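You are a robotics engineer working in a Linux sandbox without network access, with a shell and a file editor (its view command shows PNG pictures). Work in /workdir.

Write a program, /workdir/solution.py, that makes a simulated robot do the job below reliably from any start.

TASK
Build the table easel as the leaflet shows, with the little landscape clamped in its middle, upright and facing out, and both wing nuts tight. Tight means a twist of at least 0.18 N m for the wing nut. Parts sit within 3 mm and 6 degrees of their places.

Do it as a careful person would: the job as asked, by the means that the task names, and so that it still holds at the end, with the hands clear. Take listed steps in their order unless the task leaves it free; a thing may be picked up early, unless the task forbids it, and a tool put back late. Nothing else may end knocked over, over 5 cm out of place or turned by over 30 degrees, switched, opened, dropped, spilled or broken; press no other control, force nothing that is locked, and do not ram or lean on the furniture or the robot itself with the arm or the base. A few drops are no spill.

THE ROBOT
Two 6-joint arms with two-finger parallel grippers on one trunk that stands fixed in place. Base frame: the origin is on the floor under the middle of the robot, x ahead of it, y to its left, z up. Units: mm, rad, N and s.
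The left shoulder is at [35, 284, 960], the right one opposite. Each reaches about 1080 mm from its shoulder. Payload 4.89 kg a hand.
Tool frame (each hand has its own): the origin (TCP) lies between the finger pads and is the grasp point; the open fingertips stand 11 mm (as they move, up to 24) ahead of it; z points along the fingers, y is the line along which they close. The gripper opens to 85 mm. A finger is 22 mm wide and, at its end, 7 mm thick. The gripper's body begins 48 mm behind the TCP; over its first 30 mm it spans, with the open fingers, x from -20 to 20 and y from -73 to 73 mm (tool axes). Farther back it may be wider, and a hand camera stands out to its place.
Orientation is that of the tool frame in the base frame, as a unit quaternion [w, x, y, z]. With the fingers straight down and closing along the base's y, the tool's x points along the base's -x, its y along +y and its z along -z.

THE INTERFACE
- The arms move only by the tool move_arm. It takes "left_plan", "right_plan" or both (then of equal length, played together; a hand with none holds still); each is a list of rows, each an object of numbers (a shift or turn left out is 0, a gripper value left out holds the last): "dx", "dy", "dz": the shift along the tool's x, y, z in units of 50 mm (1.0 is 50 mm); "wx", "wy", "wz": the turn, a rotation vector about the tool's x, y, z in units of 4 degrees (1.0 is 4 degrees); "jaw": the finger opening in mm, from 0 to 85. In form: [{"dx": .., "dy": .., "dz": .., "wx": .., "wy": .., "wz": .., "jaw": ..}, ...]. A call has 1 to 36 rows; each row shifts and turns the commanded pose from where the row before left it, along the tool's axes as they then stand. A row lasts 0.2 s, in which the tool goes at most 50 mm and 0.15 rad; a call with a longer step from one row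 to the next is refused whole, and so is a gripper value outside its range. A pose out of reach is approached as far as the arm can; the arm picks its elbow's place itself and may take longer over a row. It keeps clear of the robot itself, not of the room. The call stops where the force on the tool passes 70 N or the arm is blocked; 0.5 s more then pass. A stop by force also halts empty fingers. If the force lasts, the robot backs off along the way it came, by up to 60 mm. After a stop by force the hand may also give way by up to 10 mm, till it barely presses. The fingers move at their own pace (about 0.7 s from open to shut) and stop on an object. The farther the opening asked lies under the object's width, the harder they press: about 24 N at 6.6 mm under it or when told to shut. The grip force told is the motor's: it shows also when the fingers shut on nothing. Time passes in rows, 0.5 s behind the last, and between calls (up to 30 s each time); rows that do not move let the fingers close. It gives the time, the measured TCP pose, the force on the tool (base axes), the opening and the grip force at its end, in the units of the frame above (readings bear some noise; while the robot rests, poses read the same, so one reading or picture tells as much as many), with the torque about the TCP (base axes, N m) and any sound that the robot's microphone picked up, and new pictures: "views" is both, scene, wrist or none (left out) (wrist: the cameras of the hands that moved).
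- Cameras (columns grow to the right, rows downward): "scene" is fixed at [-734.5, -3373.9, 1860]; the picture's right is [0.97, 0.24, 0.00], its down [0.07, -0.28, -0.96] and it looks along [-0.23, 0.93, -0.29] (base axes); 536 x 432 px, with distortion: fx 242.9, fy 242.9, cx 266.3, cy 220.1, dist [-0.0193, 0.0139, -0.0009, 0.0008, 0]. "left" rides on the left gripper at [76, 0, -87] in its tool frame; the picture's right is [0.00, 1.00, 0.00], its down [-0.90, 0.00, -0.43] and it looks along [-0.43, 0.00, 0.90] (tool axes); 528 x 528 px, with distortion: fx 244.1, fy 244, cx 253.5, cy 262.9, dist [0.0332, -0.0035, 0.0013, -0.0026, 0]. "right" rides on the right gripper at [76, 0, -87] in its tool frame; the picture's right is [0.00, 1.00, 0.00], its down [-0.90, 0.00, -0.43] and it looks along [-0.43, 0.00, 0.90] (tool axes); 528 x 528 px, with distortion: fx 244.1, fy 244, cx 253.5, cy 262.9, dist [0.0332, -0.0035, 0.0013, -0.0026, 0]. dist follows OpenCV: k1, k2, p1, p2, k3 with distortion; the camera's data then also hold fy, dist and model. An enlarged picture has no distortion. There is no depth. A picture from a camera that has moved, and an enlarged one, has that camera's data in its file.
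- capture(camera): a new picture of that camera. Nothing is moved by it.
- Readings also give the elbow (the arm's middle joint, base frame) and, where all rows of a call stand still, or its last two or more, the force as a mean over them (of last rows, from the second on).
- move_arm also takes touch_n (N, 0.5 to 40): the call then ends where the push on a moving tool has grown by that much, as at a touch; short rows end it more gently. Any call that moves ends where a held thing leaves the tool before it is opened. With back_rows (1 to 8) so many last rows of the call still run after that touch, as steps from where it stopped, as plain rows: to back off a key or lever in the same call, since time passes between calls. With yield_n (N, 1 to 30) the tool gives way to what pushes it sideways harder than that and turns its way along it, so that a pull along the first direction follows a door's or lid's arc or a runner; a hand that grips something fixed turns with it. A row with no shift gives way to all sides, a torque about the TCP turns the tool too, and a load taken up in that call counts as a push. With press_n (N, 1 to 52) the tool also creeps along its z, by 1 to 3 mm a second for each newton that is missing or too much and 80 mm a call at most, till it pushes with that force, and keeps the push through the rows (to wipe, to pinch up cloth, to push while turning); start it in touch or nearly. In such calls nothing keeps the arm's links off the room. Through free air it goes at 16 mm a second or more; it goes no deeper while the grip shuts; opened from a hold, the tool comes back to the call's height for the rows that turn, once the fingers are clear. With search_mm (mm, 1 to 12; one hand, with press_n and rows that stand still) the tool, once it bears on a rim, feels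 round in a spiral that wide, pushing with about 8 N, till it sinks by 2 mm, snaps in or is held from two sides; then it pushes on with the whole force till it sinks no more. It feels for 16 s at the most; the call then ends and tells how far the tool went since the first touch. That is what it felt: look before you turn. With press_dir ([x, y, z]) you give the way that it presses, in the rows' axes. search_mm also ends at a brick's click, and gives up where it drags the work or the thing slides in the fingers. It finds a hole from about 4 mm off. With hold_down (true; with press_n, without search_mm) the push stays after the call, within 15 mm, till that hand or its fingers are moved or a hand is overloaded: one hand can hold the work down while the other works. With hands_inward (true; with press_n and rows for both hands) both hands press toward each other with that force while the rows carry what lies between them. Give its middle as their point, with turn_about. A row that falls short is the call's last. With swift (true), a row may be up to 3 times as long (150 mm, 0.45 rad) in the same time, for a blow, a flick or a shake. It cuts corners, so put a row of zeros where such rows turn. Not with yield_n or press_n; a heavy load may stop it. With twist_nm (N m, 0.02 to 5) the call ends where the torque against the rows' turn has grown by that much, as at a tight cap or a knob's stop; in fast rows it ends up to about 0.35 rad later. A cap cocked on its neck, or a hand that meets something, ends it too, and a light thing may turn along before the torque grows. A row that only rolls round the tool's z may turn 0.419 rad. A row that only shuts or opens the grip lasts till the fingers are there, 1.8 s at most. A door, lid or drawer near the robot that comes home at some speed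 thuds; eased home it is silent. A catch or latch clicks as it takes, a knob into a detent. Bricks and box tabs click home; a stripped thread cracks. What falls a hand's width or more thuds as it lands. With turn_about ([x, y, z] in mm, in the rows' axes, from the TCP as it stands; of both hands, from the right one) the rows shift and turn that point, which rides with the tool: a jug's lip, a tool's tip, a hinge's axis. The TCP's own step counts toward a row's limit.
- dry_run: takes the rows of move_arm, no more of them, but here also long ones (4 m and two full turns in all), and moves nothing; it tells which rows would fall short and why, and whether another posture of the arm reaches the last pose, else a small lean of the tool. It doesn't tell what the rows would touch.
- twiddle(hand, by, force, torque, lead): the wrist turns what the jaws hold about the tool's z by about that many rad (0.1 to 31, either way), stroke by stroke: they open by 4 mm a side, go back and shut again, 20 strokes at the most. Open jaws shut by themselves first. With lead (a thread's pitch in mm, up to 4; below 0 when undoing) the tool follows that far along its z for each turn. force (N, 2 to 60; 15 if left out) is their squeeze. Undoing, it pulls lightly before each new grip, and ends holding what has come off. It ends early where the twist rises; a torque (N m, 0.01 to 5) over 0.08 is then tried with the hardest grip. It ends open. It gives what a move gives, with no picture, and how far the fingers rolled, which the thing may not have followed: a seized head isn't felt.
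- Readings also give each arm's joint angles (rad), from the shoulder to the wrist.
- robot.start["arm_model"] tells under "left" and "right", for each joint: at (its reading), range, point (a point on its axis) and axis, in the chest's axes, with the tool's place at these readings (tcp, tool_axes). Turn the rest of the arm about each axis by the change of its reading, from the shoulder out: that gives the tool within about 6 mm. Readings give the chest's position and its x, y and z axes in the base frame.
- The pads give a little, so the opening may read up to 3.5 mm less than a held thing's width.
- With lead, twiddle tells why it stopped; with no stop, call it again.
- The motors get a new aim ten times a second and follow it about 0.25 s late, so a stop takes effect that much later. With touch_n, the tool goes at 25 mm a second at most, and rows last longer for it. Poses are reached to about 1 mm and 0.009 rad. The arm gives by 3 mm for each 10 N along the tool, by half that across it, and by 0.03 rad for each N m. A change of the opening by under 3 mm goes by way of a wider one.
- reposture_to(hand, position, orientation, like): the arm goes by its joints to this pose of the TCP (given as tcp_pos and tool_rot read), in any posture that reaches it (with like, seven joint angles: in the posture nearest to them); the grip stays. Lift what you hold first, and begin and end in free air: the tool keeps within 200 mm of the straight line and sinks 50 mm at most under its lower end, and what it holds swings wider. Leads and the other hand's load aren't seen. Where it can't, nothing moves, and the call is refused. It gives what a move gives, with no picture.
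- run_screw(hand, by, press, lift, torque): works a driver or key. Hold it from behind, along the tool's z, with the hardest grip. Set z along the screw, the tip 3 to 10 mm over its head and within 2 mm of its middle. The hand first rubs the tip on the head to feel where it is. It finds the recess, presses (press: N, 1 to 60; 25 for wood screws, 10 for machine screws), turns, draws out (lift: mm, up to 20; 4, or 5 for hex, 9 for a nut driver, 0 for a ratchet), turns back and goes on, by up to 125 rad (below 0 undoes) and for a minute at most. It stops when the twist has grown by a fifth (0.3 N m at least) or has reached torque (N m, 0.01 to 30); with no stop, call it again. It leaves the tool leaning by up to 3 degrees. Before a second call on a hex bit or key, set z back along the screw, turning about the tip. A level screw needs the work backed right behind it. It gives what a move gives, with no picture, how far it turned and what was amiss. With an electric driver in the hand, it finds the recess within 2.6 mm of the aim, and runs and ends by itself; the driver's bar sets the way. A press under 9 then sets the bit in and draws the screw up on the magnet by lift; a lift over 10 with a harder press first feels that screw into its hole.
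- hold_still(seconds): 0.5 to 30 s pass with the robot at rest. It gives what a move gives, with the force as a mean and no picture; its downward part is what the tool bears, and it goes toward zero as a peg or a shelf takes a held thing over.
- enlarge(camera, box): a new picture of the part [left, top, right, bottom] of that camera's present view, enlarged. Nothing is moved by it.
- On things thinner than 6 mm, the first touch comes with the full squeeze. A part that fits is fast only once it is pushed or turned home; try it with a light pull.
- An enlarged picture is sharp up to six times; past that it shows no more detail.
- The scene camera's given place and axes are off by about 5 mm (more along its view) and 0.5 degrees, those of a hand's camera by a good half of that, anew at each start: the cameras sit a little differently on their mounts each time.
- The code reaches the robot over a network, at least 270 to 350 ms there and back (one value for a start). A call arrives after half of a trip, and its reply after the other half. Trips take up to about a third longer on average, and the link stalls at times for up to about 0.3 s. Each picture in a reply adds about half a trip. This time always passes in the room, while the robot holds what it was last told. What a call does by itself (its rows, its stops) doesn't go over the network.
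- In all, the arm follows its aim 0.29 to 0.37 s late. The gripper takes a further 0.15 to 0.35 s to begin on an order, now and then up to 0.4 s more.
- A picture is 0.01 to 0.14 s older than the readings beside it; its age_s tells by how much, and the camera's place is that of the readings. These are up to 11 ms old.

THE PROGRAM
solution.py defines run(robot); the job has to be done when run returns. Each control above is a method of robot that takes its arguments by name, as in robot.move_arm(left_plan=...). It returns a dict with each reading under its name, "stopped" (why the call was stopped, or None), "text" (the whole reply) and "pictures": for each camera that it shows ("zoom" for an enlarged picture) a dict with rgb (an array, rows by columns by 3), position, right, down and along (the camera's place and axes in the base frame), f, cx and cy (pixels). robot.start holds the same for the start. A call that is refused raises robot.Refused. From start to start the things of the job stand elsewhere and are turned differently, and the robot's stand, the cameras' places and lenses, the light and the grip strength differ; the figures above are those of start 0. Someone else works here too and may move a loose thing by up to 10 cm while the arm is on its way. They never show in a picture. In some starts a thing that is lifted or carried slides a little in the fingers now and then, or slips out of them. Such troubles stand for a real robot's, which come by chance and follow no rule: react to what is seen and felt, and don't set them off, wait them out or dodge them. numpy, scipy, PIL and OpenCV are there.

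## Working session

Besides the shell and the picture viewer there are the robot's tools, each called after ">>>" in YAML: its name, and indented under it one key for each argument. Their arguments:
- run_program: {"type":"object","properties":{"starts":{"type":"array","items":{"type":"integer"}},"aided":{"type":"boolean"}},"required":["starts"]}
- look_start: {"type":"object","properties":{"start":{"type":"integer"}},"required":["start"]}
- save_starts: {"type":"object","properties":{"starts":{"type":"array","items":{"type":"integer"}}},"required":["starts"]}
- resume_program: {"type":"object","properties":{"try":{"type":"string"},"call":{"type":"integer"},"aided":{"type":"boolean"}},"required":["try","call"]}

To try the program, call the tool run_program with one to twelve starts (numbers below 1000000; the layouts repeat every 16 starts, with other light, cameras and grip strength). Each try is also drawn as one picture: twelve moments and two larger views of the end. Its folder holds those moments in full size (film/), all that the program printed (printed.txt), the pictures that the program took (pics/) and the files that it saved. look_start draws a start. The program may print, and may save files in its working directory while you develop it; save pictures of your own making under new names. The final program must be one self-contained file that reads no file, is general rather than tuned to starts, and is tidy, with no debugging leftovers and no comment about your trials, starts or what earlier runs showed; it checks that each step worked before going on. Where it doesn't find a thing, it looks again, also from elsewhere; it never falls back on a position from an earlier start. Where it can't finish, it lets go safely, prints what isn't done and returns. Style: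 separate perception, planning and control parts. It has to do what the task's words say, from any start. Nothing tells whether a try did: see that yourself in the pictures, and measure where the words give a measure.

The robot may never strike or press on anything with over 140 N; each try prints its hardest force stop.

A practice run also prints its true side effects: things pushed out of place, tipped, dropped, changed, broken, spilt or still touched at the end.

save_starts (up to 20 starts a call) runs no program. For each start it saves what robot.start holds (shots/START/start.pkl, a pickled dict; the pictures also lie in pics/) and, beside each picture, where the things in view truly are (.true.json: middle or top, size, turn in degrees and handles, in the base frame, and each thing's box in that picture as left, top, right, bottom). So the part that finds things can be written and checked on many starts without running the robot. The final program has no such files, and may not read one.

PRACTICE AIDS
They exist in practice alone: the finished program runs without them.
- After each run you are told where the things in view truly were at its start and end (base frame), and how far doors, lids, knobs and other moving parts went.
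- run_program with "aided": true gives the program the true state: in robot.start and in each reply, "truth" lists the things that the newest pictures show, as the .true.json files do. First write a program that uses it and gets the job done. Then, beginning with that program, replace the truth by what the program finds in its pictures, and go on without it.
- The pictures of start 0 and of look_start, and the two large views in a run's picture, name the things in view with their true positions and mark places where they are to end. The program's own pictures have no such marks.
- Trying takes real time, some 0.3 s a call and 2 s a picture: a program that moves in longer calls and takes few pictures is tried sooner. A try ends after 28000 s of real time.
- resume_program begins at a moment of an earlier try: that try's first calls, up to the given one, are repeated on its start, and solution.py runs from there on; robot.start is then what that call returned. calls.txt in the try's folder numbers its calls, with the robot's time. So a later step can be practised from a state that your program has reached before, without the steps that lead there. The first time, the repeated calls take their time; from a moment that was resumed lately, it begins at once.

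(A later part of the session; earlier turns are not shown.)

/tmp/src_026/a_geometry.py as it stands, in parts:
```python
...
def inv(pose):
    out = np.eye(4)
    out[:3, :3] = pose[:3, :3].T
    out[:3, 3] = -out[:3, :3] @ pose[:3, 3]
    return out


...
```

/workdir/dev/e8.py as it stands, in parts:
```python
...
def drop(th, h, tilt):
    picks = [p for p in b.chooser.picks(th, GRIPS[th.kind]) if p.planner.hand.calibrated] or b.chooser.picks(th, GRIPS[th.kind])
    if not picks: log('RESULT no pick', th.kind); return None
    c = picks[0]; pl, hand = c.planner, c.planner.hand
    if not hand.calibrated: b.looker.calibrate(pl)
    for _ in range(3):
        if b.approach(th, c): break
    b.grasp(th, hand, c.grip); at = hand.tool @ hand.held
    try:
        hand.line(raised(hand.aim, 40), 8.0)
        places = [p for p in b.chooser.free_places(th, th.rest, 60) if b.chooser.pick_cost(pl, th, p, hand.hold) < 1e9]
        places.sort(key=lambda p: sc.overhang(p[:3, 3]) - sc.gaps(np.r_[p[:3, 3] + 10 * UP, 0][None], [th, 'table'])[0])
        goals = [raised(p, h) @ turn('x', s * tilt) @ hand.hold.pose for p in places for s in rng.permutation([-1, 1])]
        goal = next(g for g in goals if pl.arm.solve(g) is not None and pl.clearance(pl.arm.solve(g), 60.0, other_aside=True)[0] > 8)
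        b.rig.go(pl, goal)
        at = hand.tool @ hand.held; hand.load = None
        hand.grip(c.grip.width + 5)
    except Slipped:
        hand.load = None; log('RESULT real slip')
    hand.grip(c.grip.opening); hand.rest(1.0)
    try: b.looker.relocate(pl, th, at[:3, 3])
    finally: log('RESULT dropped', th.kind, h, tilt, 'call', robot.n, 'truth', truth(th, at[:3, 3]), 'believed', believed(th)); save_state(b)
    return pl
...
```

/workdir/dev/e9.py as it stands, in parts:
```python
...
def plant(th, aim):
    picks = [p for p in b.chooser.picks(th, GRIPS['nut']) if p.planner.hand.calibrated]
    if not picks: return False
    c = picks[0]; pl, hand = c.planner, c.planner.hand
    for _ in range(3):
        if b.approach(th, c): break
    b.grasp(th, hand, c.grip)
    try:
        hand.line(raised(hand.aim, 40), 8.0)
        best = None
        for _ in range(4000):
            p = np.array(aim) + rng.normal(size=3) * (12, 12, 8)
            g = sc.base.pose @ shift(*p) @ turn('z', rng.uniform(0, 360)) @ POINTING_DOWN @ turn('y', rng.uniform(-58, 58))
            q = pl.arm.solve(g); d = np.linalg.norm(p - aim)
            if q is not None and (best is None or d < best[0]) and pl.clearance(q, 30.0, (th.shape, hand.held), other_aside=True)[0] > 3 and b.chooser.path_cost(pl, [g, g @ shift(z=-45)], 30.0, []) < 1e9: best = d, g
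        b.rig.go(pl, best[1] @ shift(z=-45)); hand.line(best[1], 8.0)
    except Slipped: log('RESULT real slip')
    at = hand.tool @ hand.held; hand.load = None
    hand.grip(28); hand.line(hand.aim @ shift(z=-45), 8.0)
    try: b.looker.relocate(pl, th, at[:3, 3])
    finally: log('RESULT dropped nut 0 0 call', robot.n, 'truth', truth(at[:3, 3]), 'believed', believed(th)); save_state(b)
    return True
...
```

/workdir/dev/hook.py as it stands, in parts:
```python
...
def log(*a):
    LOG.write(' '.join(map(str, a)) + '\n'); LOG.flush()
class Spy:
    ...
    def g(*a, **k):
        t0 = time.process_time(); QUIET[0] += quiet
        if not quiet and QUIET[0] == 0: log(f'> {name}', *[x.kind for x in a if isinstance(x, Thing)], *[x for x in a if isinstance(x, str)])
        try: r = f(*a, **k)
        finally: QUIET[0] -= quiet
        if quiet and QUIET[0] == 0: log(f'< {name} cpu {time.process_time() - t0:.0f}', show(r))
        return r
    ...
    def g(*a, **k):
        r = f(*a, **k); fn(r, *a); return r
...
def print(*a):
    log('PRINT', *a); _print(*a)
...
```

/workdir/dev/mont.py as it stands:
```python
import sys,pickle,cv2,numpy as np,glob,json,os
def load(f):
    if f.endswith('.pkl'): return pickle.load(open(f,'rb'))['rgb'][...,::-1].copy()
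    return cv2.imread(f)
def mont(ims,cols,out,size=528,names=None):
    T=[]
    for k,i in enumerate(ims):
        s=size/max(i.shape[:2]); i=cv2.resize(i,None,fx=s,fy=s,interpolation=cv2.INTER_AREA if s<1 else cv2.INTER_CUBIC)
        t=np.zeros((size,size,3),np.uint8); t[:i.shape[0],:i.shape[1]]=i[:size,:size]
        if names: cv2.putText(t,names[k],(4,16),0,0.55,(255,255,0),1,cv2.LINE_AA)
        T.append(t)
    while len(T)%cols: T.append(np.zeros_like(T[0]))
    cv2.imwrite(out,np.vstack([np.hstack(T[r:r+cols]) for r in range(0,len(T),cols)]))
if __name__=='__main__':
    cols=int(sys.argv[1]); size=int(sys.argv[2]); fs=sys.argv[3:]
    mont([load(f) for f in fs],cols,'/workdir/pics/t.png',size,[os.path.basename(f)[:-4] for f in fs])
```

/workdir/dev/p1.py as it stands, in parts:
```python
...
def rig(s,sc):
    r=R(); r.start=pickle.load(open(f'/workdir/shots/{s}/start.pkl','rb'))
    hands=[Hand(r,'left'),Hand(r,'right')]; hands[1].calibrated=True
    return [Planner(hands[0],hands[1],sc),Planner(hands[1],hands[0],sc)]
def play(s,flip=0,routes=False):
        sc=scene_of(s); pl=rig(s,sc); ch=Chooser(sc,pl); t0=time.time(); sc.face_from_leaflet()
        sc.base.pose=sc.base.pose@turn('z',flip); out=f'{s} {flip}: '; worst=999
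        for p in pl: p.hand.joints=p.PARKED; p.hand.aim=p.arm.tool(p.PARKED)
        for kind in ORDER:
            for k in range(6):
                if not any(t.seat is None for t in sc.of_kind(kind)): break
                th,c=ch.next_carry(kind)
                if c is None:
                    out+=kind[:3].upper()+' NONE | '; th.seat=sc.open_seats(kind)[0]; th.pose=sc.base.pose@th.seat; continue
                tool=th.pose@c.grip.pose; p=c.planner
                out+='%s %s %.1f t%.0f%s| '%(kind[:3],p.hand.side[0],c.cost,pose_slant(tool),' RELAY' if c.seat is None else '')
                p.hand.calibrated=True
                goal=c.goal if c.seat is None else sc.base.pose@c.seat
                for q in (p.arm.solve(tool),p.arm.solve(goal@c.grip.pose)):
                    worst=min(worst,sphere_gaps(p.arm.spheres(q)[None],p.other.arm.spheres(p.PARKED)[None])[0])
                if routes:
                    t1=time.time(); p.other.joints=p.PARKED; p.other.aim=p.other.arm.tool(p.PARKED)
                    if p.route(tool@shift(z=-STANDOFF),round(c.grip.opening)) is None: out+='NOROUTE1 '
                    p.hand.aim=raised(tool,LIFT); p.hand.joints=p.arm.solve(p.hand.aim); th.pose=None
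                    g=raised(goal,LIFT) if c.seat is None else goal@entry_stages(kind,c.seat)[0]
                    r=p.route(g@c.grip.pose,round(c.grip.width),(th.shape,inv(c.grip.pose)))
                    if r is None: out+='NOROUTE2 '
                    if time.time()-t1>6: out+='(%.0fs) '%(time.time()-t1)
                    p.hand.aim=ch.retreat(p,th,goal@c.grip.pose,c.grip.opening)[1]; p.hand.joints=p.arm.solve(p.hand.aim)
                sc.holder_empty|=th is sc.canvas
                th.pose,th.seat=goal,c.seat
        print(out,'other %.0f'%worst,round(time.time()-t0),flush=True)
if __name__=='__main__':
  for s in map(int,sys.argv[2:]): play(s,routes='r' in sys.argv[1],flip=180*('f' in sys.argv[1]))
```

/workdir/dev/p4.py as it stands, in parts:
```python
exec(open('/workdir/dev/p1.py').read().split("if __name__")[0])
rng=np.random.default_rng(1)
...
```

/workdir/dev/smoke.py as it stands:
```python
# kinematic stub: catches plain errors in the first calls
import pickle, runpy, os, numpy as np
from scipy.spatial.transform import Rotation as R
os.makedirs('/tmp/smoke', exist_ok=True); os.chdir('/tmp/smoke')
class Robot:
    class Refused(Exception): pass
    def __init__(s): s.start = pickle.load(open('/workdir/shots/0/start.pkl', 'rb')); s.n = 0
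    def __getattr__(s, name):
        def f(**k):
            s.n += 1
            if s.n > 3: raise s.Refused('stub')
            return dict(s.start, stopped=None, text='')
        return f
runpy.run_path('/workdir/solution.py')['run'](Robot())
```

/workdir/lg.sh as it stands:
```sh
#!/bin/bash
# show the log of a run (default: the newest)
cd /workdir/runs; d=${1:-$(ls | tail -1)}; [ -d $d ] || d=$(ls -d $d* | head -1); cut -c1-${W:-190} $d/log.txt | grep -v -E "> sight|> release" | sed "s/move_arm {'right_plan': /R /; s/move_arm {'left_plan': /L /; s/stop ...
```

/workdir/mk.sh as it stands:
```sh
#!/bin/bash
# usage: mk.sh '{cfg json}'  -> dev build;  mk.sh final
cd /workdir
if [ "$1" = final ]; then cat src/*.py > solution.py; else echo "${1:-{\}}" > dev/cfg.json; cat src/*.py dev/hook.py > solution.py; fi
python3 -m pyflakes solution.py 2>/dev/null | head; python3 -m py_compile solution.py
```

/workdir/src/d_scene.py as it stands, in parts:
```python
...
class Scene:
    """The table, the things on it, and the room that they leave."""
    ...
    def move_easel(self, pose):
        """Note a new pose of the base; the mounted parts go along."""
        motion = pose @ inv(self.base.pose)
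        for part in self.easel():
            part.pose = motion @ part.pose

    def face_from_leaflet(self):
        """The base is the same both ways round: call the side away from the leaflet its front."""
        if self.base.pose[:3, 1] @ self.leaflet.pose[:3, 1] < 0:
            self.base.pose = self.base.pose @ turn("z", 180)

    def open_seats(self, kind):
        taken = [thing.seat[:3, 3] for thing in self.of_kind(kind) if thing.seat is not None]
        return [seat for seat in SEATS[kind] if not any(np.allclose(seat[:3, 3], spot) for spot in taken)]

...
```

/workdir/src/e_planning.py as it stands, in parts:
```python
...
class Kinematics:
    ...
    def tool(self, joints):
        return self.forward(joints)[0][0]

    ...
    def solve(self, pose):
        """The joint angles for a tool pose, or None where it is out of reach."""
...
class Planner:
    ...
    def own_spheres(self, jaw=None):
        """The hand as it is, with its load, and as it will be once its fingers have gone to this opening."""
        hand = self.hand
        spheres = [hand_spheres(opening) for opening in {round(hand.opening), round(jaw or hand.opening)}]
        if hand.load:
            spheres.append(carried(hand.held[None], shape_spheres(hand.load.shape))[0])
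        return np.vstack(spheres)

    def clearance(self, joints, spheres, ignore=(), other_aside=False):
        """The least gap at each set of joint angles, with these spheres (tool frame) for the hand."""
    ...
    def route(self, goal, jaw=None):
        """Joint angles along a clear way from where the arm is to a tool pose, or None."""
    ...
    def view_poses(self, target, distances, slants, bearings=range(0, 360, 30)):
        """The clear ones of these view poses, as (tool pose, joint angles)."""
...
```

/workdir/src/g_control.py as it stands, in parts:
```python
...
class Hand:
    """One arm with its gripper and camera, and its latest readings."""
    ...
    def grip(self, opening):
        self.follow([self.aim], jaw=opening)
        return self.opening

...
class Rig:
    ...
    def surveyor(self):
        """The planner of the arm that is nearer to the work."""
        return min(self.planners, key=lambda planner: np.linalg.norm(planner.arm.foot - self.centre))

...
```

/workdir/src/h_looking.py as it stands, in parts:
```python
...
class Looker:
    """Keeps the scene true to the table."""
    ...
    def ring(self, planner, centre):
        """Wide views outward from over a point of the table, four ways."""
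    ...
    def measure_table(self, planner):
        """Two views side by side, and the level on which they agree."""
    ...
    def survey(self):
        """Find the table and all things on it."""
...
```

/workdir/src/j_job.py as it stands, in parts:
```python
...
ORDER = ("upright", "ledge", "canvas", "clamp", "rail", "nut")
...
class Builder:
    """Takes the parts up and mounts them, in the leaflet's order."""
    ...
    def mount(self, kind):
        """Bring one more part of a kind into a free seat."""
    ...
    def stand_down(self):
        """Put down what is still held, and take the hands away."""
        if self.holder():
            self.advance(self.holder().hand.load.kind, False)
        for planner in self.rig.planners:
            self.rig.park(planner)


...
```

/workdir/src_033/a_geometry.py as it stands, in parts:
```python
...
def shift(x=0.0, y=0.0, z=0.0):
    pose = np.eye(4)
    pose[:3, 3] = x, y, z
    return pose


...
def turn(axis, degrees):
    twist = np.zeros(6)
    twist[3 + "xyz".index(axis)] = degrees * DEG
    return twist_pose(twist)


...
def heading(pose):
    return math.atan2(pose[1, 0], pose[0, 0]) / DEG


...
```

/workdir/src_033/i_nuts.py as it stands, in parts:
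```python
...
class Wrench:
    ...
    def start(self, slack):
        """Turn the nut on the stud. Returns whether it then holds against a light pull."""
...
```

```bash
cd /workdir && python3 - <<'E'
def sub(f,a,b,n=1):
    s=open(f).read(); assert s.count(a)>=1,(f,a); open(f,'w').write(s.replace(a,b))
sub('dev/p1.py',"r=p.route(g@c.grip.pose,round(c.grip.width),(th.shape,inv(c.grip.pose)))","p.hand.load,p.hand.hold,p.hand.opening=th,c.grip,c.grip.width; r=p.route(g@c.grip.pose); p.hand.load,p.hand.opening=None,c.grip.opening")
sub('dev/p1.py',"                th.pose,th.seat=goal,c.seat\n","                th.pose,th.seat=goal,c.seat\n                if kind=='canvas' and c.seat is not None:\n                    o=p.view_poses(th.middle,(300,380,460),(35,50),heading(th.pose)+np.array([-125,-90,-55,55,90,125])); o=sorted(o,key=lambda o:p.travel(o[1])); out+='[face %d %s] '%(len(o),o and p.route(o[0][0]) is not None)\n")
sub('dev/e8.py',"pl.arm.solve(g), 60.0, other","pl.arm.solve(g), pl.own_spheres(), other")
sub('dev/e9.py',"pl.clearance(q, 30.0, (th.shape, hand.held), other","pl.clearance(q, pl.own_spheres(30), other")
E
cat > dev/p7.py <<'E'
# survey moves with a kinematic stub, on all stored starts
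exec(open('/workdir/dev/lib.py').read())
class R: pass
def travel(self,joints,step,jaw=None):
    self.joints=joints[-1]; self.aim=self.tool=self.arm.tool(joints[-1]); return True
Hand.travel=travel; Hand.picture=lambda s:None
table_height=lambda v,t:724.0
for s in range(16):
    r=R(); r.start=pickle.load(open(f'/workdir/shots/{s}/start.pkl','rb')); b=Builder(r); p=b.rig.surveyor()
    try:
        v,l=b.looker.measure_table(p); b.scene.headroom=l+275; print(s,len(v),len(b.looker.ring(p,np.r_[b.rig.centre[:2],l])),end=' | ')
    except Trouble as e: print(s,e)
E
export OMP_NUM_THREADS=1; python3 dev/p7.py; echo; (python3 dev/p1.py r 0 2 4 6 8 10 12 > /tmp/a.txt 2>&1 & python3 dev/p1.py r 1 3 5 7 9 11 13 > /tmp/b.txt 2>&1; wait; cat /tmp/a.txt /tmp/b.txt | sed 's/ t[0-9]*//g')
```

```text
0 2 4 | 1 2 4 | 2 2 3 | 3 2 3 | 4 2 4 | 5 2 4 | 6 2 4 | 7 2 4 | 8 2 4 | 9 2 4 | 10 2 4 | 11 2 4 | 12 2 4 | 13 2 4 | 14 2 3 | 15 2 4 | 
0 0: upr r 0.0| upr r 1.0| led r 5.4| can r 5.1| [face 18 True] cla r 0.6| rai r 0.0| nut r 3.2 RELAY| nut r 0.2| nut r 4.1 RELAY| nut r 0.0|  other 245 32
2 0: upr l 4.6| upr l 5.1 RELAY| upr r 4.7| led l 7.1 RELAY| led r 5.4| can r 0.4| [face 22 True] cla r 1.4| rai r 1.2| nut r 0.7| nut r 2.9|  other 48 26
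4 0: upr r 1.3| upr l 3.0| led l 6.7| can r 3.3| [face 12 True] cla r 1.8| rai r 1.2| nut r 0.6| nut r 3.2 RELAY| nut l 0.2|  other 279 25
6 0: upr r 1.4| upr r 1.7| led r 5.4| can r 3.3| [face 18 True] cla r 0.6| rai r 0.0| nut r 0.6| nut r 1.5 RELAY| nut r 0.5|  other 253 35
8 0: upr r 5.2| upr r 6.3 RELAY| upr r 3.5| led r 8.9| can r 0.4| [face 25 True] cla r 0.6| rai r 0.0| nut r 0.0| nut r 0.5|  other 407 28
10 0: upr r 1.3| upr l 5.9| (8s) led r 5.4| can l 4.3 RELAY| can r 0.4| [face 18 True] cla r 0.6| rai r 0.0| nut r 0.0| nut r 1.5 RELAY| nut r 0.0|  other 279 40
12 0: upr r 1.7| upr r 2.5| led r 5.4| can l 5.9 RELAY| can r 0.4| [face 18 True] cla r 0.6| rai r 0.0| nut r 0.0| nut r 1.4 RELAY| nut l 0.0|  other 250 40
1 0: upr r 0.8| upr r 2.0| led r 5.4| can r 0.4| [face 19 True] cla r 0.6| rai r 0.0| nut r 0.3| nut l 3.0|  other 245 23
3 0: upr r 1.6| upr r 4.9| led r 9.9 RELAY| led r 5.4| can r 0.4| [face 23 True] cla r 0.6| rai r 0.5| nut r 0.0| nut r 0.0|  other 413 23
5 0: upr r 0.0| upr l 3.2| led r 5.4| can r 3.6 RELAY| can r 0.4| [face 18 True] cla r 0.6| rai r 0.0| nut r 0.0| nut r 2.1 RELAY| nut l 0.0|  other 243 32
7 0: upr r 1.7| upr r 3.3| led r 5.4| can r 6.0| [face 18 True] cla r 0.6| rai r 0.0| nut r 0.1| nut r 1.0|  other 247 26
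9 0: upr r 0.4| upr r 0.8| led r 5.4| can r 2.9 RELAY| can r 0.4| [face 20 True] cla r 1.4| rai r 0.0| nut r 0.0| nut r 0.0|  other 258 26
11 0: upr r 2.7| upr r 13.6 RELAY| upr r 9.6| led r 25.1 RELAY| led r 8.5| can r 0.4| [face 24 True] cla r 0.6| rai r 0.0| nut r 1.0| nut r 3.8|  other 340 38
13 0: upr r 1.0| upr r 1.1| led r 5.4| can r 2.9 RELAY| can r 0.4| [face 18 True] cla r 0.6| rai r 1.0| nut r 0.0| nut r 3.7 RELAY| nut l 3.7|  other 216 33
```

```bash
cd /workdir && cat > dev/e10.py <<'E'
# whole job, with the canvas believed reversed and the easel believed elsewhere before the clamp
b.looker.survey(); b.scene.face_from_leaflet(); sc = b.scene
col = Scene.colouring; blind = [False]
Scene.colouring = lambda self, thing, pose, views: None if blind[0] and thing is sc.canvas else col(self, thing, pose, views)
cf = Looker.check_facing
def check_facing(self, planner):
    blind[0] = blind[0] and sc.canvas.seat is None
    cf(self, planner); log('RESULT facing: seat', sc.canvas.seat is not None, 'heading %.0f' % heading(sc.canvas.pose), [t['yaw'] for t in robot.truth if t['name'] == 'little landscape'])
Looker.check_facing = check_facing
try:
    for kind in ORDER:
        if kind == 'canvas': sc.canvas.pose = sc.canvas.pose @ turn('z', 180); blind[0] = True
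        if kind == 'rail': sc.move_easel(sc.base.pose @ shift(22, -16, 0) @ turn('z', 12))
        while sc.open_seats(kind): b.mount(kind)
except Trouble as e: print(e)
b.stand_down(); print(b.faults)
E
./mk.sh '{"script":"/workdir/dev/e10.py"}' && python3 dev/smoke.py
```

```text
<run_path>.NoWay: the left arm was short of its aim
calls 2 cpu 1 real 0
```

>>> run_program:
  starts: [103,106,114,121]
  aided: true

```text
start 103: the program ran to its end; ended at 1062 s after 350 calls; force stops 0; side effects: none; picture: runs/034_start103/film.png
truly, at the start (base frame, mm): easel base middle [684.0, 38.0, 741.0], turned -51.0 degrees; easel upright middle [552.0, 127.0, 727.0], turned -45.0 degrees; easel upright middle [523.0, 215.0, 727.0], turned -51.0 degrees; dark easel ledge middle [469.0, -66.0, 735.0], turned -45.0 degrees; little landscape middle [910.0, -63.0, 791.0], turned -44.0 degrees; pale easel clamp middle [857.0, -172.0, 732.0], turned -61.0 degrees; head rail middle [695.0, -171.0, 727.0], turned -141.0 degrees; wing nut middle [555.0, -13.0, 729.0], turned -41.0 degrees; wing nut middle [775.0, -228.0, 729.0], turned -28.0 degrees; leaflet middle [908.0, 180.0, 853.0], turned -37.0 degrees; brass thumb nut middle [829.0, -349.0, 735.0], turned -45.0 degrees; brass thumb nut middle [866.0, -386.0, 735.0], turned -45.0 degrees; fittings board middle [885.0, -406.0, 728.0], turned -45.0 degrees; fibre washer middle [903.0, -423.0, 739.0], turned -45.0 degrees; orange oil study middle [965.0, -348.0, 776.0], turned -45.0 degrees; green oil study middle [990.0, -322.0, 776.0], turned -45.0 degrees
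truly, at the end (base frame, mm): easel base middle [684.0, 37.0, 741.0], turned -51.0 degrees; easel upright middle [649.0, 80.0, 859.0], turned -51.0 degrees; easel upright middle [718.0, -6.0, 859.0], turned -52.0 degrees; dark easel ledge middle [677.0, 32.0, 797.0], turned -51.0 degrees; little landscape middle [668.0, 24.0, 863.0], turned -51.0 degrees; pale easel clamp middle [675.0, 30.0, 933.0], turned -51.0 degrees; head rail middle [684.0, 37.0, 978.0], turned 128.0 degrees; wing nut middle [717.0, -6.0, 994.0], turned -48.0 degrees
the fingers missed the upright
the easel was not where it had been
the easel was not where it had been
the easel was not where it had been
[]
calls 350 cpu 190 real 1846

start 106: the program ran to its end; ended at 329 s after 106 calls; force stops 0; side effects: te upright0 is still touched; picture: runs/034_start106/film.png
truly, at the start (base frame, mm): easel base middle [691.0, 38.0, 741.0], turned -36.0 degrees; easel upright middle [544.0, 121.0, 727.0], turned -46.0 degrees; easel upright middle [544.0, 223.0, 727.0], turned -41.0 degrees; dark easel ledge middle [555.0, -95.0, 735.0], turned 140.0 degrees; little landscape middle [930.0, -62.0, 791.0], turned -38.0 degrees; pale easel clamp middle [812.0, -142.0, 732.0], turned -45.0 degrees; head rail middle [777.0, -249.0, 727.0], turned -65.0 degrees; wing nut middle [835.0, -65.0, 729.0], turned -88.0 degrees; wing nut middle [656.0, -247.0, 729.0], turned 67.0 degrees; leaflet middle [904.0, 210.0, 853.0], turned -42.0 degrees; brass thumb nut middle [829.0, -349.0, 735.0], turned -45.0 degrees; brass thumb nut middle [866.0, -387.0, 735.0], turned -45.0 degrees
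truly, at the end (base frame, mm): easel base middle [518.0, 15.0, 806.0], turned -40.0 degrees; easel upright middle [554.0, 142.0, 769.0], turned -40.0 degrees; easel upright middle [544.0, 223.0, 727.0], turned -41.0 degrees; dark easel ledge middle [544.0, -105.0, 735.0], turned 142.0 degrees; little landscape middle [993.0, -20.0, 776.0], turned -38.0 degrees; pale easel clamp middle [812.0, -142.0, 732.0], turned -45.0 degrees; head rail middle [777.0, -249.0, 727.0], turned -65.0 degrees; wing nut middle [835.0, -65.0, 729.0], turned -88.0 degrees; wing nut middle [656.0, -247.0, 729.0], turned 67.0 degrees; leaflet middle [904.0, 211.0, 853.0], turned -42.0 degrees; canvas holder middle [940.0, -48.0, 746.0], turned -38.0 degrees
the base is lost
the right arm was short of its aim
the right arm finds no clear way
the right arm finds no clear way
the easel was not where it had been
something lies where the upright was to be put
something lies where the upright was to be put
something lies where the upright was to be put
something lies where the upright was to be put
the upright could not be mounted
<run_path>.Trouble: something lies where the upright was to be put
calls 106 cpu 127 real 742

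start 114: the program ran to its end; ended at 992 s after 347 calls; force stops 0; side effects: none; picture: runs/034_start114/film.png
truly, at the start (base frame, mm): easel base middle [497.0, -467.0, 741.0], turned -89.0 degrees; easel upright middle [374.0, -327.0, 727.0], turned -89.0 degrees; easel upright middle [409.0, -229.0, 727.0], turned -85.0 degrees; dark easel ledge middle [338.0, -489.0, 735.0], turned -96.0 degrees; little landscape middle [541.0, -680.0, 791.0], turned -86.0 degrees; pale easel clamp middle [424.0, -675.0, 732.0], turned -90.0 degrees; head rail middle [304.0, -670.0, 727.0], turned 158.0 degrees; wing nut middle [294.0, -754.0, 729.0], turned 170.0 degrees; wing nut middle [471.0, -790.0, 729.0], turned -48.0 degrees; canvas holder middle [541.0, -680.0, 730.0], turned -86.0 degrees; leaflet middle [730.0, -429.0, 853.0], turned -98.0 degrees
truly, at the end (base frame, mm): easel base middle [492.0, -467.0, 741.0], turned -93.0 degrees; easel upright middle [489.0, -521.0, 859.0], turned -93.0 degrees; easel upright middle [495.0, -412.0, 859.0], turned -93.0 degrees; dark easel ledge middle [483.0, -466.0, 797.0], turned -93.0 degrees; little landscape middle [472.0, -467.0, 863.0], turned -93.0 degrees; pale easel clamp middle [482.0, -466.0, 933.0], turned -93.0 degrees; head rail middle [492.0, -466.0, 978.0], turned -93.0 degrees; wing nut middle [496.0, -412.0, 994.0], turned -92.0 degrees; wing nut middle [490.0, -521.0, 994.0], turned -18.0 degrees
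the easel was not where it had been
[]
calls 347 cpu 137 real 1727

start 121: the program ran to its end; ended at 1608 s after 348 calls; force stops 0; side effects: none; picture: runs/034_start121/film.png
truly, at the start (base frame, mm): easel base middle [682.0, 34.0, 741.0], turned 31.0 degrees; easel upright middle [520.0, 90.0, 727.0], turned -42.0 degrees; easel upright middle [493.0, 147.0, 727.0], turned -44.0 degrees; dark easel ledge middle [545.0, -105.0, 735.0], turned -42.0 degrees; little landscape middle [934.0, -91.0, 791.0], turned -39.0 degrees; pale easel clamp middle [860.0, -176.0, 732.0], turned 126.0 degrees; head rail middle [780.0, -218.0, 727.0], turned -47.0 degrees; wing nut middle [719.0, -319.0, 729.0], turned -54.0 degrees; wing nut middle [652.0, -208.0, 729.0], turned 111.0 degrees; brass thumb nut middle [829.0, -349.0, 735.0], turned -45.0 degrees; brass thumb nut middle [866.0, -386.0, 735.0], turned -45.0 degrees; fittings board middle [885.0, -406.0, 728.0], turned -45.0 degrees; fibre washer middle [903.0, -423.0, 739.0], turned -45.0 degrees; leaflet middle [874.0, 175.0, 853.0], turned -45.0 degrees; orange oil study middle [965.0, -348.0, 776.0], turned -45.0 degrees
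truly, at the end (base frame, mm): easel base middle [681.0, 33.0, 741.0], turned 31.0 degrees; easel upright middle [728.0, 61.0, 859.0], turned 31.0 degrees; easel upright middle [634.0, 4.0, 859.0], turned 31.0 degrees; dark easel ledge middle [686.0, 25.0, 797.0], turned 31.0 degrees; little landscape middle [629.0, -114.0, 749.0], turned -5.0 degrees; pale easel clamp middle [860.0, -176.0, 732.0], turned 126.0 degrees; head rail middle [780.0, -218.0, 727.0], turned -47.0 degrees; wing nut middle [719.0, -319.0, 729.0], turned -54.0 degrees; wing nut middle [652.0, -208.0, 729.0], turned 111.0 degrees
the ledge slipped out of the fingers
the canvas slipped out of the fingers
the canvas is lost
the canvas is lost
the canvas is lost
the canvas is lost
the canvas is lost
the canvas is lost
the canvas could not be mounted
[]
calls 348 cpu 773 real 2567
```

```bash
cd /workdir && W=210 ./lg.sh 034_start106 | grep -v EXTRA | head -90
```

```text
 #1 t5 L 19} tcp [348.9 423.9 1396.2] F [-0.5 -0.3 1.3] T [-1. 2. -2.] gap 85.4 
 #2 t8 R 8} [85.0] tcp [572.8 -47.3 1109.9] F [0.3 0.3 -0.7] T [1. 3. 2.] gap 85.0 
 #4 t11 R 6} [85.0] tcp [627. -145.8 1108.6] F [0.5 -1. 0. ] T [2. 4. -3.] gap 85.0 
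 #6 t22 R 23} tcp [646.8 -218.5 1087.8] F [0.2 -0.2 0.4] T [0. -1. -1.] gap 85.0 
 #8 t31 R 36} tcp [487.9 -41.8 1090.3] F [-0.6 -0.4 0.7] T [0. -2. 7.] gap 85.0 
 #9 t34 R 11} tcp [430.6 -2.9 1090.2] F [-0.1 0.6 0.2] T [2. -3. 2.] gap 85.0 
 #11 t39 R 17} tcp [647.7 131.8 1086.9] F [-0.7 0.1 0.4] T [1. 1. 1.] gap 85.0 
 #13 t44 R 18} tcp [780.6 -4.6 1089.1] F [0.1 -0.1 0.9] T [0. 3. -2.] gap 85.0 
< find_base cpu 18 
 #15 t65 R 6} tcp [691.1 45.9 1122.7] F [0.3 0. 0.1] T [-3. 1. 2.] gap 85.0 
 #18 t71 R 17} tcp [695.3 37.2 1043.6] F [-0.2 0.3 0. ] T [2. -2. -1.] gap 85.0 
 #21 t81 R 36} tcp [689.2 42.6 1044.8] F [-0.1 0.2 0.6] T [3. 1. 1.] gap 85.0 
 #22 t84 R 12} tcp [689. 45.5 1043.1] F [0.5 -0.4 -0.5] T [-1. 1. 4.] gap 85.0 
 #25 t91 R 20} tcp [696.8 -283.8 1049. ] F [-0.2 0.1 0.2] T [1. -2. 2.] gap 85.0 
 #28 t96 R 13} tcp [409.7 -123.7 1046.9] F [1.3 -0.6 0.6] T [-1. -1. 0.] gap 85.0 
< calibrate cpu 4 
 put canvas [930.9 -62.4 791.2] yaw -38 lean 0
 put leaflet [906.4 210.8 852.8] yaw -42 lean 0
 put ledge [554.7 -95. 735.5] yaw 140 lean 0
 put clamp [812.9 -142.2 732.5] yaw -45 lean 0
 put rail [777.6 -248.5 727.4] yaw 115 lean 0
 put upright [541.7 118.5 727.3] yaw 134 lean 90
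 put upright [542.1 221.4 727.3] yaw 139 lean 90
 put nut [657.1 -246.7 730. ] yaw 67 lean 0
 put nut [835.8 -64.4 730. ] yaw 93 lean 0
< find cpu 47 []
STATE 30
> mount upright
< next_carry cpu 2 upright right cost 1.3 slant 35 open 36 
> approach upright
 #31 t131 R 14} [36.0] tcp [537.9 115.8 784.8] F [-0.7 0.3 1. ] T [-3. 2. 1.] gap 35.8 
 fit upright moved [-0.5 0. 0.5 0. -0.2 -0. ] agree 0.72 vs truth [1.3 -0.1 0.3] yaw 0.3 tilt 90.0/90
> grasp upright
 #33 t133 R 1} tcp [535. 112.3 778.5] F [0. 0.4 -0.3] T [-3. 0. -1.] gap 35.8 
 #34 t136 R 10, touch_n: 5.0} tcp [519.6 96.2 748.3] F [-0.6 -0.9 0. ] T [1. -1. -2.] gap 35.8 
 #35 t138 R 1} [0.0] tcp [519.6 96.2 748.3] F [0.3 -0.8 2.8] T [-8. 13. 2.] gap 20.1 
 #36 t140 R 5} tcp [519. 95.8 787. ] F [-0.4 -0.5 -0.4] T [-1. 4. -3.] gap 20.1 
> insert
 #37 t146 R 26} tcp [637.2 72.3 877.4] F [0. 0.3 -0.4] T [0. -1. 0.] gap 20.1 
 fit upright moved [-0.3 4. -0.9 1.9 0. -0. ] agree 0.88 vs truth [-2.2 -3.9 2. ] yaw -0.2 tilt 15.0/17
 fit upright moved [-0.3 4.5 -0.8 2.5 0. -0. ] agree 0.88 vs truth [-1.7 -3.2 1.9] yaw -0.2 tilt 15.5/17
 fit base moved [0.6 -1. 0.1 0. 0. -0.1] agree 0.95 vs truth [0.4 -0.9 0.9] yaw 0.3 tilt 0.0/0
 #40 t150 R 2} tcp [634.7 70.1 867.6] F [0.3 0.5 -0.3] T [-1. 2. 0.] gap 20.1 
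> enter
 #41 t152 R 13, touch_n: 2.0} tcp [633.8 70. 862.6] F [0. 0.7 0.2] T [0. -6. -4.] gap 20.1 row8: TOUCH 
 #42 t157 R 19, touch_n: 10.0} tcp [632.4 53.6 848.9] F [0.2 1. 1.5] T [6. -6. -2.] gap 20.1 
> lower
 #43 t160 R 7, touch_n: 8.0} tcp [632.7 52. 832.1] F [0.4 -0.4 0.3] T [11. -6. 4.] gap 20.1 row7: TOUCH 
 fit upright moved [-0.1 -0.6 0.1 -0.2 0. -0. ] agree 0.54 vs truth [-1.3 -2.7 0.7] yaw 0.3 tilt 0.6/1
 fit upright moved [-0.1 -3.6 -0.3 -1.2 0. -0. ] agree 0.60 vs truth [-0.9 -2.1 0.3] yaw 0.3 tilt 1.5/1
 fit upright moved [0. -18.9 21.5 -11.1 0. -0. ] agree 0.69 vs truth [-5.3 -8.3 19.6] yaw 0.3 tilt 11.4/1
 #45 t162 R 1} tcp [633.8 51.7 834.3] F [-0.6 0.8 -3.3] T [5. -4. 4.] gap 20.1 
 #46 t164 R 3, touch_n: 8.0} tcp [633. 51.9 831.3] F [0. -1.3 3.8] T [7. -8. 3.] gap 20.1 
 fit upright moved [-0. -0.6 -0. -0.2 -0. -0. ] agree 0.51 vs truth [-1. -2.2 0.5] yaw 0.2 tilt 0.5/1
 fit upright moved [0. -3.3 -0.4 -0.9 -0. 0. ] agree 0.54 vs truth [-0.4 -1.4 0.2] yaw 0.2 tilt 1.2/1
 fit upright moved [0. -3.8 21.5 0. -0. 0. ] agree 0.70 vs truth [1.1 0.8 22. ] yaw 0.2 tilt 0.2/1
 #48 t166 R 3} tcp [631.5 48.7 832.2] F [0.7 0.1 -2.4] T [8. 2. 10.] gap 20.1 
 #49 t168 R 9, touch_n: 8.0} tcp [631.8 49.5 824.7] F [0.7 -0.2 0.2] T [14. -14. 2.] gap 20.1 row7: TOUCH 
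 fit upright moved [-0. -0.4 0.3 -0.2 -0. -0. ] agree 0.10 vs truth [0.7 0.4 22.1] yaw -0.7 tilt 0.2/1
 fit upright moved [-0.1 -4.9 5.6 -2.6 -0. -0. ] agree 0.81 vs truth [0. -0.6 27.3] yaw -0.7 tilt 2.7/1
 fit upright moved [0. -1.6 6.7 -0.9 -0. -0. ] agree 0.80 vs truth [0.5 0.1 28.5] yaw -0.7 tilt 0.9/1
 #51 t171 R 2} tcp [631.1 50.1 827.7] F [0.9 0.4 -3.6] T [8. -6. 4.] gap 20.1 
 #52 t172 R 10, touch_n: 8.0} tcp [630.2 49.1 824.8] F [-0.5 0.7 1. ] T [16. -8. 4.] gap 20.1 row5: TOUCH 
 fit upright moved [-0. -0.1 0. 0. -0. -0. ] agree 0.83 vs truth [1.9 1.2 28.5] yaw 0.1 tilt 0.2/1
 #54 t175 R 2} tcp [630.3 49.3 825.1] F [0.2 -0.3 -2.6] T [9. -3. 1.] gap 20.1 
 #55 t176 R 9, touch_n: 8.0} tcp [630.3 49. 824.8] F [0.2 0.8 0.3] T [15. -12. 5.] gap 20.1 row4: TOUCH 
 fit upright moved [0. -0.1 0. 0. -0. 0. ] agree 0.83 vs truth [2.1 1.2 28.5] yaw 0.1 tilt 0.1/0
 #57 t179 R 2} tcp [631.8 48.6 828.4] F [1.1 -0.2 -3.3] T [4. 6. 3.] gap 20.1 
 #58 t180 R 10, touch_n: 8.0} tcp [631.5 48.2 824.8] F [0.3 0.8 0.8] T [14. -10. 4.] gap 20.1 row5: TOUCH 
 fit upright moved [0. -0. 0. 0. -0. 0.] agree 0.80 vs truth [1.9 1.8 28.6] yaw 0.0 tilt 0.1/1
 fit upright moved [0. -3.3 4.6 -1.8 -0. 0. ] agree 0.86 vs truth [1.4 1.1 33.1] yaw 0.0 tilt 1.9/1
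 fit upright moved [0. 0.2 5.5 1.6 -0. -0. ] agree 0.87 vs truth [4. 4.6 34. ] yaw 0.0 tilt 1.5/1
 #60 t183 R 2} tcp [632.5 48.8 827.4] F [-0.3 -0.6 -3.4] T [1. 2. -3.] gap 20.1 
> withdraw
 #61 t184 R 2} tcp [631.5 47.5 835.9] F [0. 0.3 -5.2] T [4. 24. -3.] gap 20.1 
 #62 t187 R 8} tcp [636.1 70.4 877.1] F [0.3 -0.5 -4.3] T [12. 23. -2.] gap 20.1 
 fit upright moved [0.2 -2.8 2.7 -1.6 -0. 0. ] agree 0.75 vs truth [1.2 8.1 30.4] yaw -0.6 tilt 11.4/13
 fit upright moved [0.3 -1. 3.4 -0.8 -0. 0. ] agree 0.78 vs truth [1.2 8.3 31.1] yaw -0.6 tilt 12.0/13
 fit upright moved [0.3 2.5 4.3 2.6 -0. 0. ] agree 0.85 vs truth [3.7 12. 31.1] yaw -0.6 tilt 14.8/13
 fit base moved [-1.7 0.3 0. 0. 0. -0.2] agree 0.21 vs truth [-3.8 -0.7 -53.1] yaw -1.9 tilt 0.0/12
 fit base moved [-10. -0.3 0. 0. 0. 6.1] agree 0.24 vs truth [-11. 3.7 -53.1] yaw 4.3 tilt 0.0/12
> relocate_easel
 #65 t198 R 36} tcp [358.6 -428.1 1392.9] F [-0.6 -0.4 -3.5] T [12. -19. -2.] gap 20.1 
 #66 t200 R 1} tcp [347.5 -426. 1396.8] F [-0.9 0.6 -4.9] T [12. -20. 0.] gap 20.1 
 #67 t207 L 30} tcp [606. 185.5 1118.8] F [0.6 0.3 0.1] T [-1. -1. -1.] gap 85.4 
 #69 t211 L 8} tcp [688.8 173.3 934.9] F [-0.8 1.2 -0.1] T [2. 2. 0.] gap 85.4 
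 #71 t215 L 13} tcp [704.6 29.3 990.4] F [0.2 -0.4 -0.7] T [0. -1. -3.] gap 85.4 
 fit base moved [0. 1.3 -0. 0. 0. -0.2] agree 0.18 vs truth [393.9 498.4 -549.1] yaw 81.9 tilt 0.0/26
 fit base moved [13.2 5.7 0. 0. 0. -0.4] agree 0.24 vs truth [407.2 494.2 -549.1] yaw 81.7 tilt 0.0/26
 fit base moved [-0.9 -0.8 0. 0. 0. 1. ] agree 0.36 vs truth [517.6 333.3 -549.2] yaw 74.0 tilt 0.0/26
```

View /workdir/runs/034_start106/film.png

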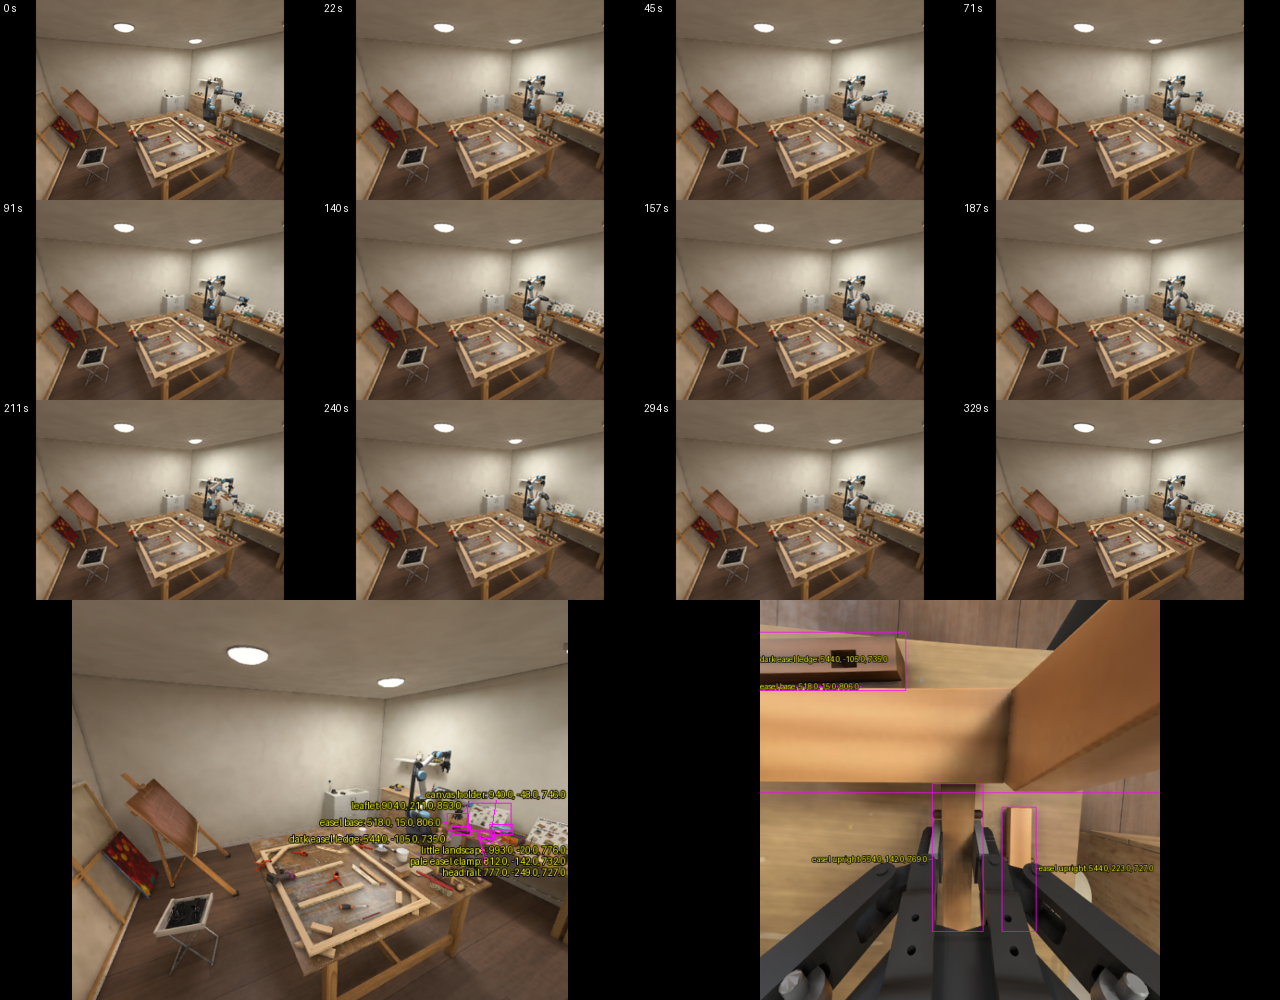

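```bash
cd /workdir && W=190 ./lg.sh 034_start121 | grep -v "EXTRA\|fit canvas\|fit ledge" | awk '/> mount ledge/{f=1} f' | awk '/canvas is lost/{print; exit} {print}' | grep -v "put \|fit " | tail -62; grep -h "RESULT" runs/034*/log.txt
```

```text
< next_carry cpu 0 ledge right cost 5.2 slant 0 open 12.099999999999998 
> approach ledge
 #88 t307 R 25} [12.099999999999998] tcp [527.7 -122.5 808. ] F [0.3 1.5 -0.2] T [-2. -1. 2.] gap 12.0 
> grasp ledge
 #90 t309 R 1} tcp [528.1 -122.4 799.9] F [0.7 -0.9 -0.4] T [3. 0. 0.] gap 12.0 
 #91 t312 R 10, touch_n: 5.0} tcp [528.6 -125.4 761.1] F [0.3 0.8 0.2] T [1. -1. 3.] gap 12.0 
 #92 t314 R 1} [0.0] tcp [528.7 -125.4 761.3] F [0.8 -0.8 -0.1] T [-18. -19. -5.] gap 7.2 
 #93 t316 R 5} tcp [527.8 -125.2 801.2] F [0.6 0.4 -1.9] T [-8. 3. -6.] gap 7.2 
> insert
 #94 t323 R 26} tcp [730. -45.9 1050.4] F [-0.4 0.2 -2.1] T [-3. -2. -1.] gap 7.2 
 #97 t328 R 7} tcp [697.6 6.6 1038.6] F [0.1 0.6 -2.1] T [-2. 0. 1.] gap 7.2 
> enter
 #98 t336 R 35, touch_n: 3.0} tcp [699.6 6.4 1001.6] F [0.6 -0.2 -2.1] T [-3. -3. -4.] gap 7.2 
> lower
 #99 t344 R 36, touch_n: 8.0} tcp [699.9 7.1 893.3] F [-0.4 0.4 -1.9] T [0. -2. -4.] gap 7.2 
 #100 t350 R 23, touch_n: 8.0} tcp [698.7 6.8 824.5] F [0.8 -1. -0.9] T [-2. -5. 2.] gap 7.2 
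 #101 t352 R 8, touch_n: 5.0} tcp [699.3 6.5 822.8] F [0.2 -0.4 0.4] T [2. -2. 2.] gap 7.2 row6: TOUCH 
> leave
 #102 t353 R 1} [12.099999999999998] tcp [699.2 6.7 822.8] F [1. -0.4 0.4] T [1. 0. -3.] gap 12.4 
 #103 t356 R 6} tcp [699.9 7.3 869. ] F [0.8 -0.2 0.2] T [-2. 0. -3.] gap 12.4 
 OFF ledge [0.3 -0.3 -0. ]
 truth base [681.0, 33.0, 741.0] yaw 31.0 tilt 0 foot 720.0
 truth ledge [686.0, 25.0, 797.0] yaw 31.0 tilt 1 foot 781.0
STATE 104
> mount canvas
< next_carry cpu 2 canvas right cost 2.9 slant 30 open 32 RELAY [533. -27.7 719.5]
> approach canvas
 #105 t365 R 20} [32.0] tcp [911. -72.1 893.8] F [0. 0.4 0.4] T [0. 1. 1.] gap 32.1 
> grasp canvas
 #107 t367 R 1} tcp [913.9 -74.6 886.9] F [0.9 -0.4 0.7] T [-5. -2. -5.] gap 32.1 
 #108 t370 R 9, touch_n: 5.0} tcp [927.8 -85.9 854.9] F [-0.2 0.5 -0.8] T [2. 0. 0.] gap 32.1 
 #109 t371 R 1} [0.0] tcp [927.8 -86. 855.1] F [0.3 0.2 -0.4] T [0. 3. -5.] gap 15.8 
 #110 t374 R 6} tcp [928.2 -85.7 894.9] F [-0.5 0.4 -0.3] T [-2. 0. -2.] gap 15.8 
> set_down
 #111 t382 R 35} tcp [608.8 -75.8 1067. ] F [-0.1 -0.3 0.7] T [4. 1. 2.] gap 0.0 row29: the held thing left the tool; the commanded pose i
PRINT the canvas slipped out of the fingers
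 truth landscape [629.0, -114.0, 749.0] yaw -5.0 tilt 71 foot 720.0
> recover
 #113 t384 R 1} [32.0] tcp [609.8 -75.9 1067.6] F [0.3 -0.2 0.1] T [-4. -2. -2.] gap 31.7 
> relocate canvas
 #114 t386 R 6} tcp [551.8 31.6 1017.2] F [-0.2 -0.4 0.4] T [2. 1. 0.] gap 31.7 
 #116 t393 R 21} tcp [625.1 -72.3 965.2] F [-0.6 -0.4 0.2] T [2. 3. -1.] gap 31.7 
 #118 t412 R 14} tcp [663.2 -89.3 999. ] F [0. 0.3 -0.2] T [-3. -2. -4.] gap 31.7 
 #120 t418 R 18} tcp [690. -201.7 1000.2] F [0.8 0. 0.8] T [1. -2. 1.] gap 31.7 
 #122 t433 R 4} tcp [656.1 -237.8 1004.1] F [0.1 1.1 -0.3] T [1. 1. -1.] gap 31.7 
 #124 t438 R 18} tcp [628.2 -125.1 1002.8] F [0.4 -0.7 -0.3] T [0. -2. -3.] gap 31.7 
 #126 t458 R 4} tcp [582.6 -113.9 1050. ] F [0.1 0.6 0.3] T [-4. -2. -1.] gap 31.7 
 #128 t465 R 28} tcp [608.4 -181.8 1024. ] F [0.2 -0.1 0.2] T [-3. -1. 0.] gap 31.7 
 #130 t480 R 8} tcp [678.8 -232.5 1059.8] F [-0.3 0.8 -0.1] T [-2. 3. -2.] gap 31.7 
 #132 t483 R 9} tcp [720.4 -40.1 960.6] F [0.4 -0.1 0. ] T [-1. 1. 0.] gap 31.7 
 #134 t488 R 13} tcp [610.5 -82.4 931.3] F [-0.2 0.2 0.2] T [-2. -2. 0.] gap 31.7 
 #136 t495 R 28} tcp [684.7 -180.4 1093.7] F [-0.1 -0.1 0.2] T [-2. 1. 1.] gap 31.7 
 #138 t501 R 18} tcp [734. 35.1 1094.9] F [0.5 -0.4 0.2] T [1. 0. -1.] gap 31.7 
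 #140 t506 R 18} tcp [678.2 84.8 1093.3] F [-0.3 0.1 -0.3] T [-1. 3. 3.] gap 31.7 
 #142 t512 R 18} tcp [468.8 30.1 1092.6] F [0.3 0.7 -0.4] T [2. 2. 4.] gap 31.7 
 #144 t549 R 33} tcp [801.6 -353.8 1101.4] F [-0.9 -0.5 -0.5] T [3. 0. -3.] gap 31.7 
 #146 t552 R 8} tcp [944.4 -425.7 976.1] F [-0.8 0.1 0. ] T [1. 1. -2.] gap 31.7 
 #148 t574 R 8} tcp [879.7 -343.2 980.1] F [0.9 -0.6 0.1] T [1. 1. 0.] gap 31.7 
 #150 t578 R 13} tcp [869.9 -223.9 1008.5] F [0.3 1.4 -0.7] T [1. 2. -2.] gap 31.7 
 #152 t592 R 4} tcp [880.4 -266.4 1006.4] F [0.4 0.2 0.1] T [-1. 0. 3.] gap 31.7 
 #154 t597 R 13} tcp [891.7 -385.1 977.1] F [0.7 0.1 -0.2] T [0. 2. -2.] gap 31.7 
PRINT the canvas is lost
RESULT facing: seat False heading 136 [-44.0]
RESULT facing: seat False heading 128 [129.0]
RESULT facing: seat True heading -52 [-51.0]
RESULT facing: seat False heading 90 [90.0]
RESULT facing: seat True heading -90 [-90.0]
```

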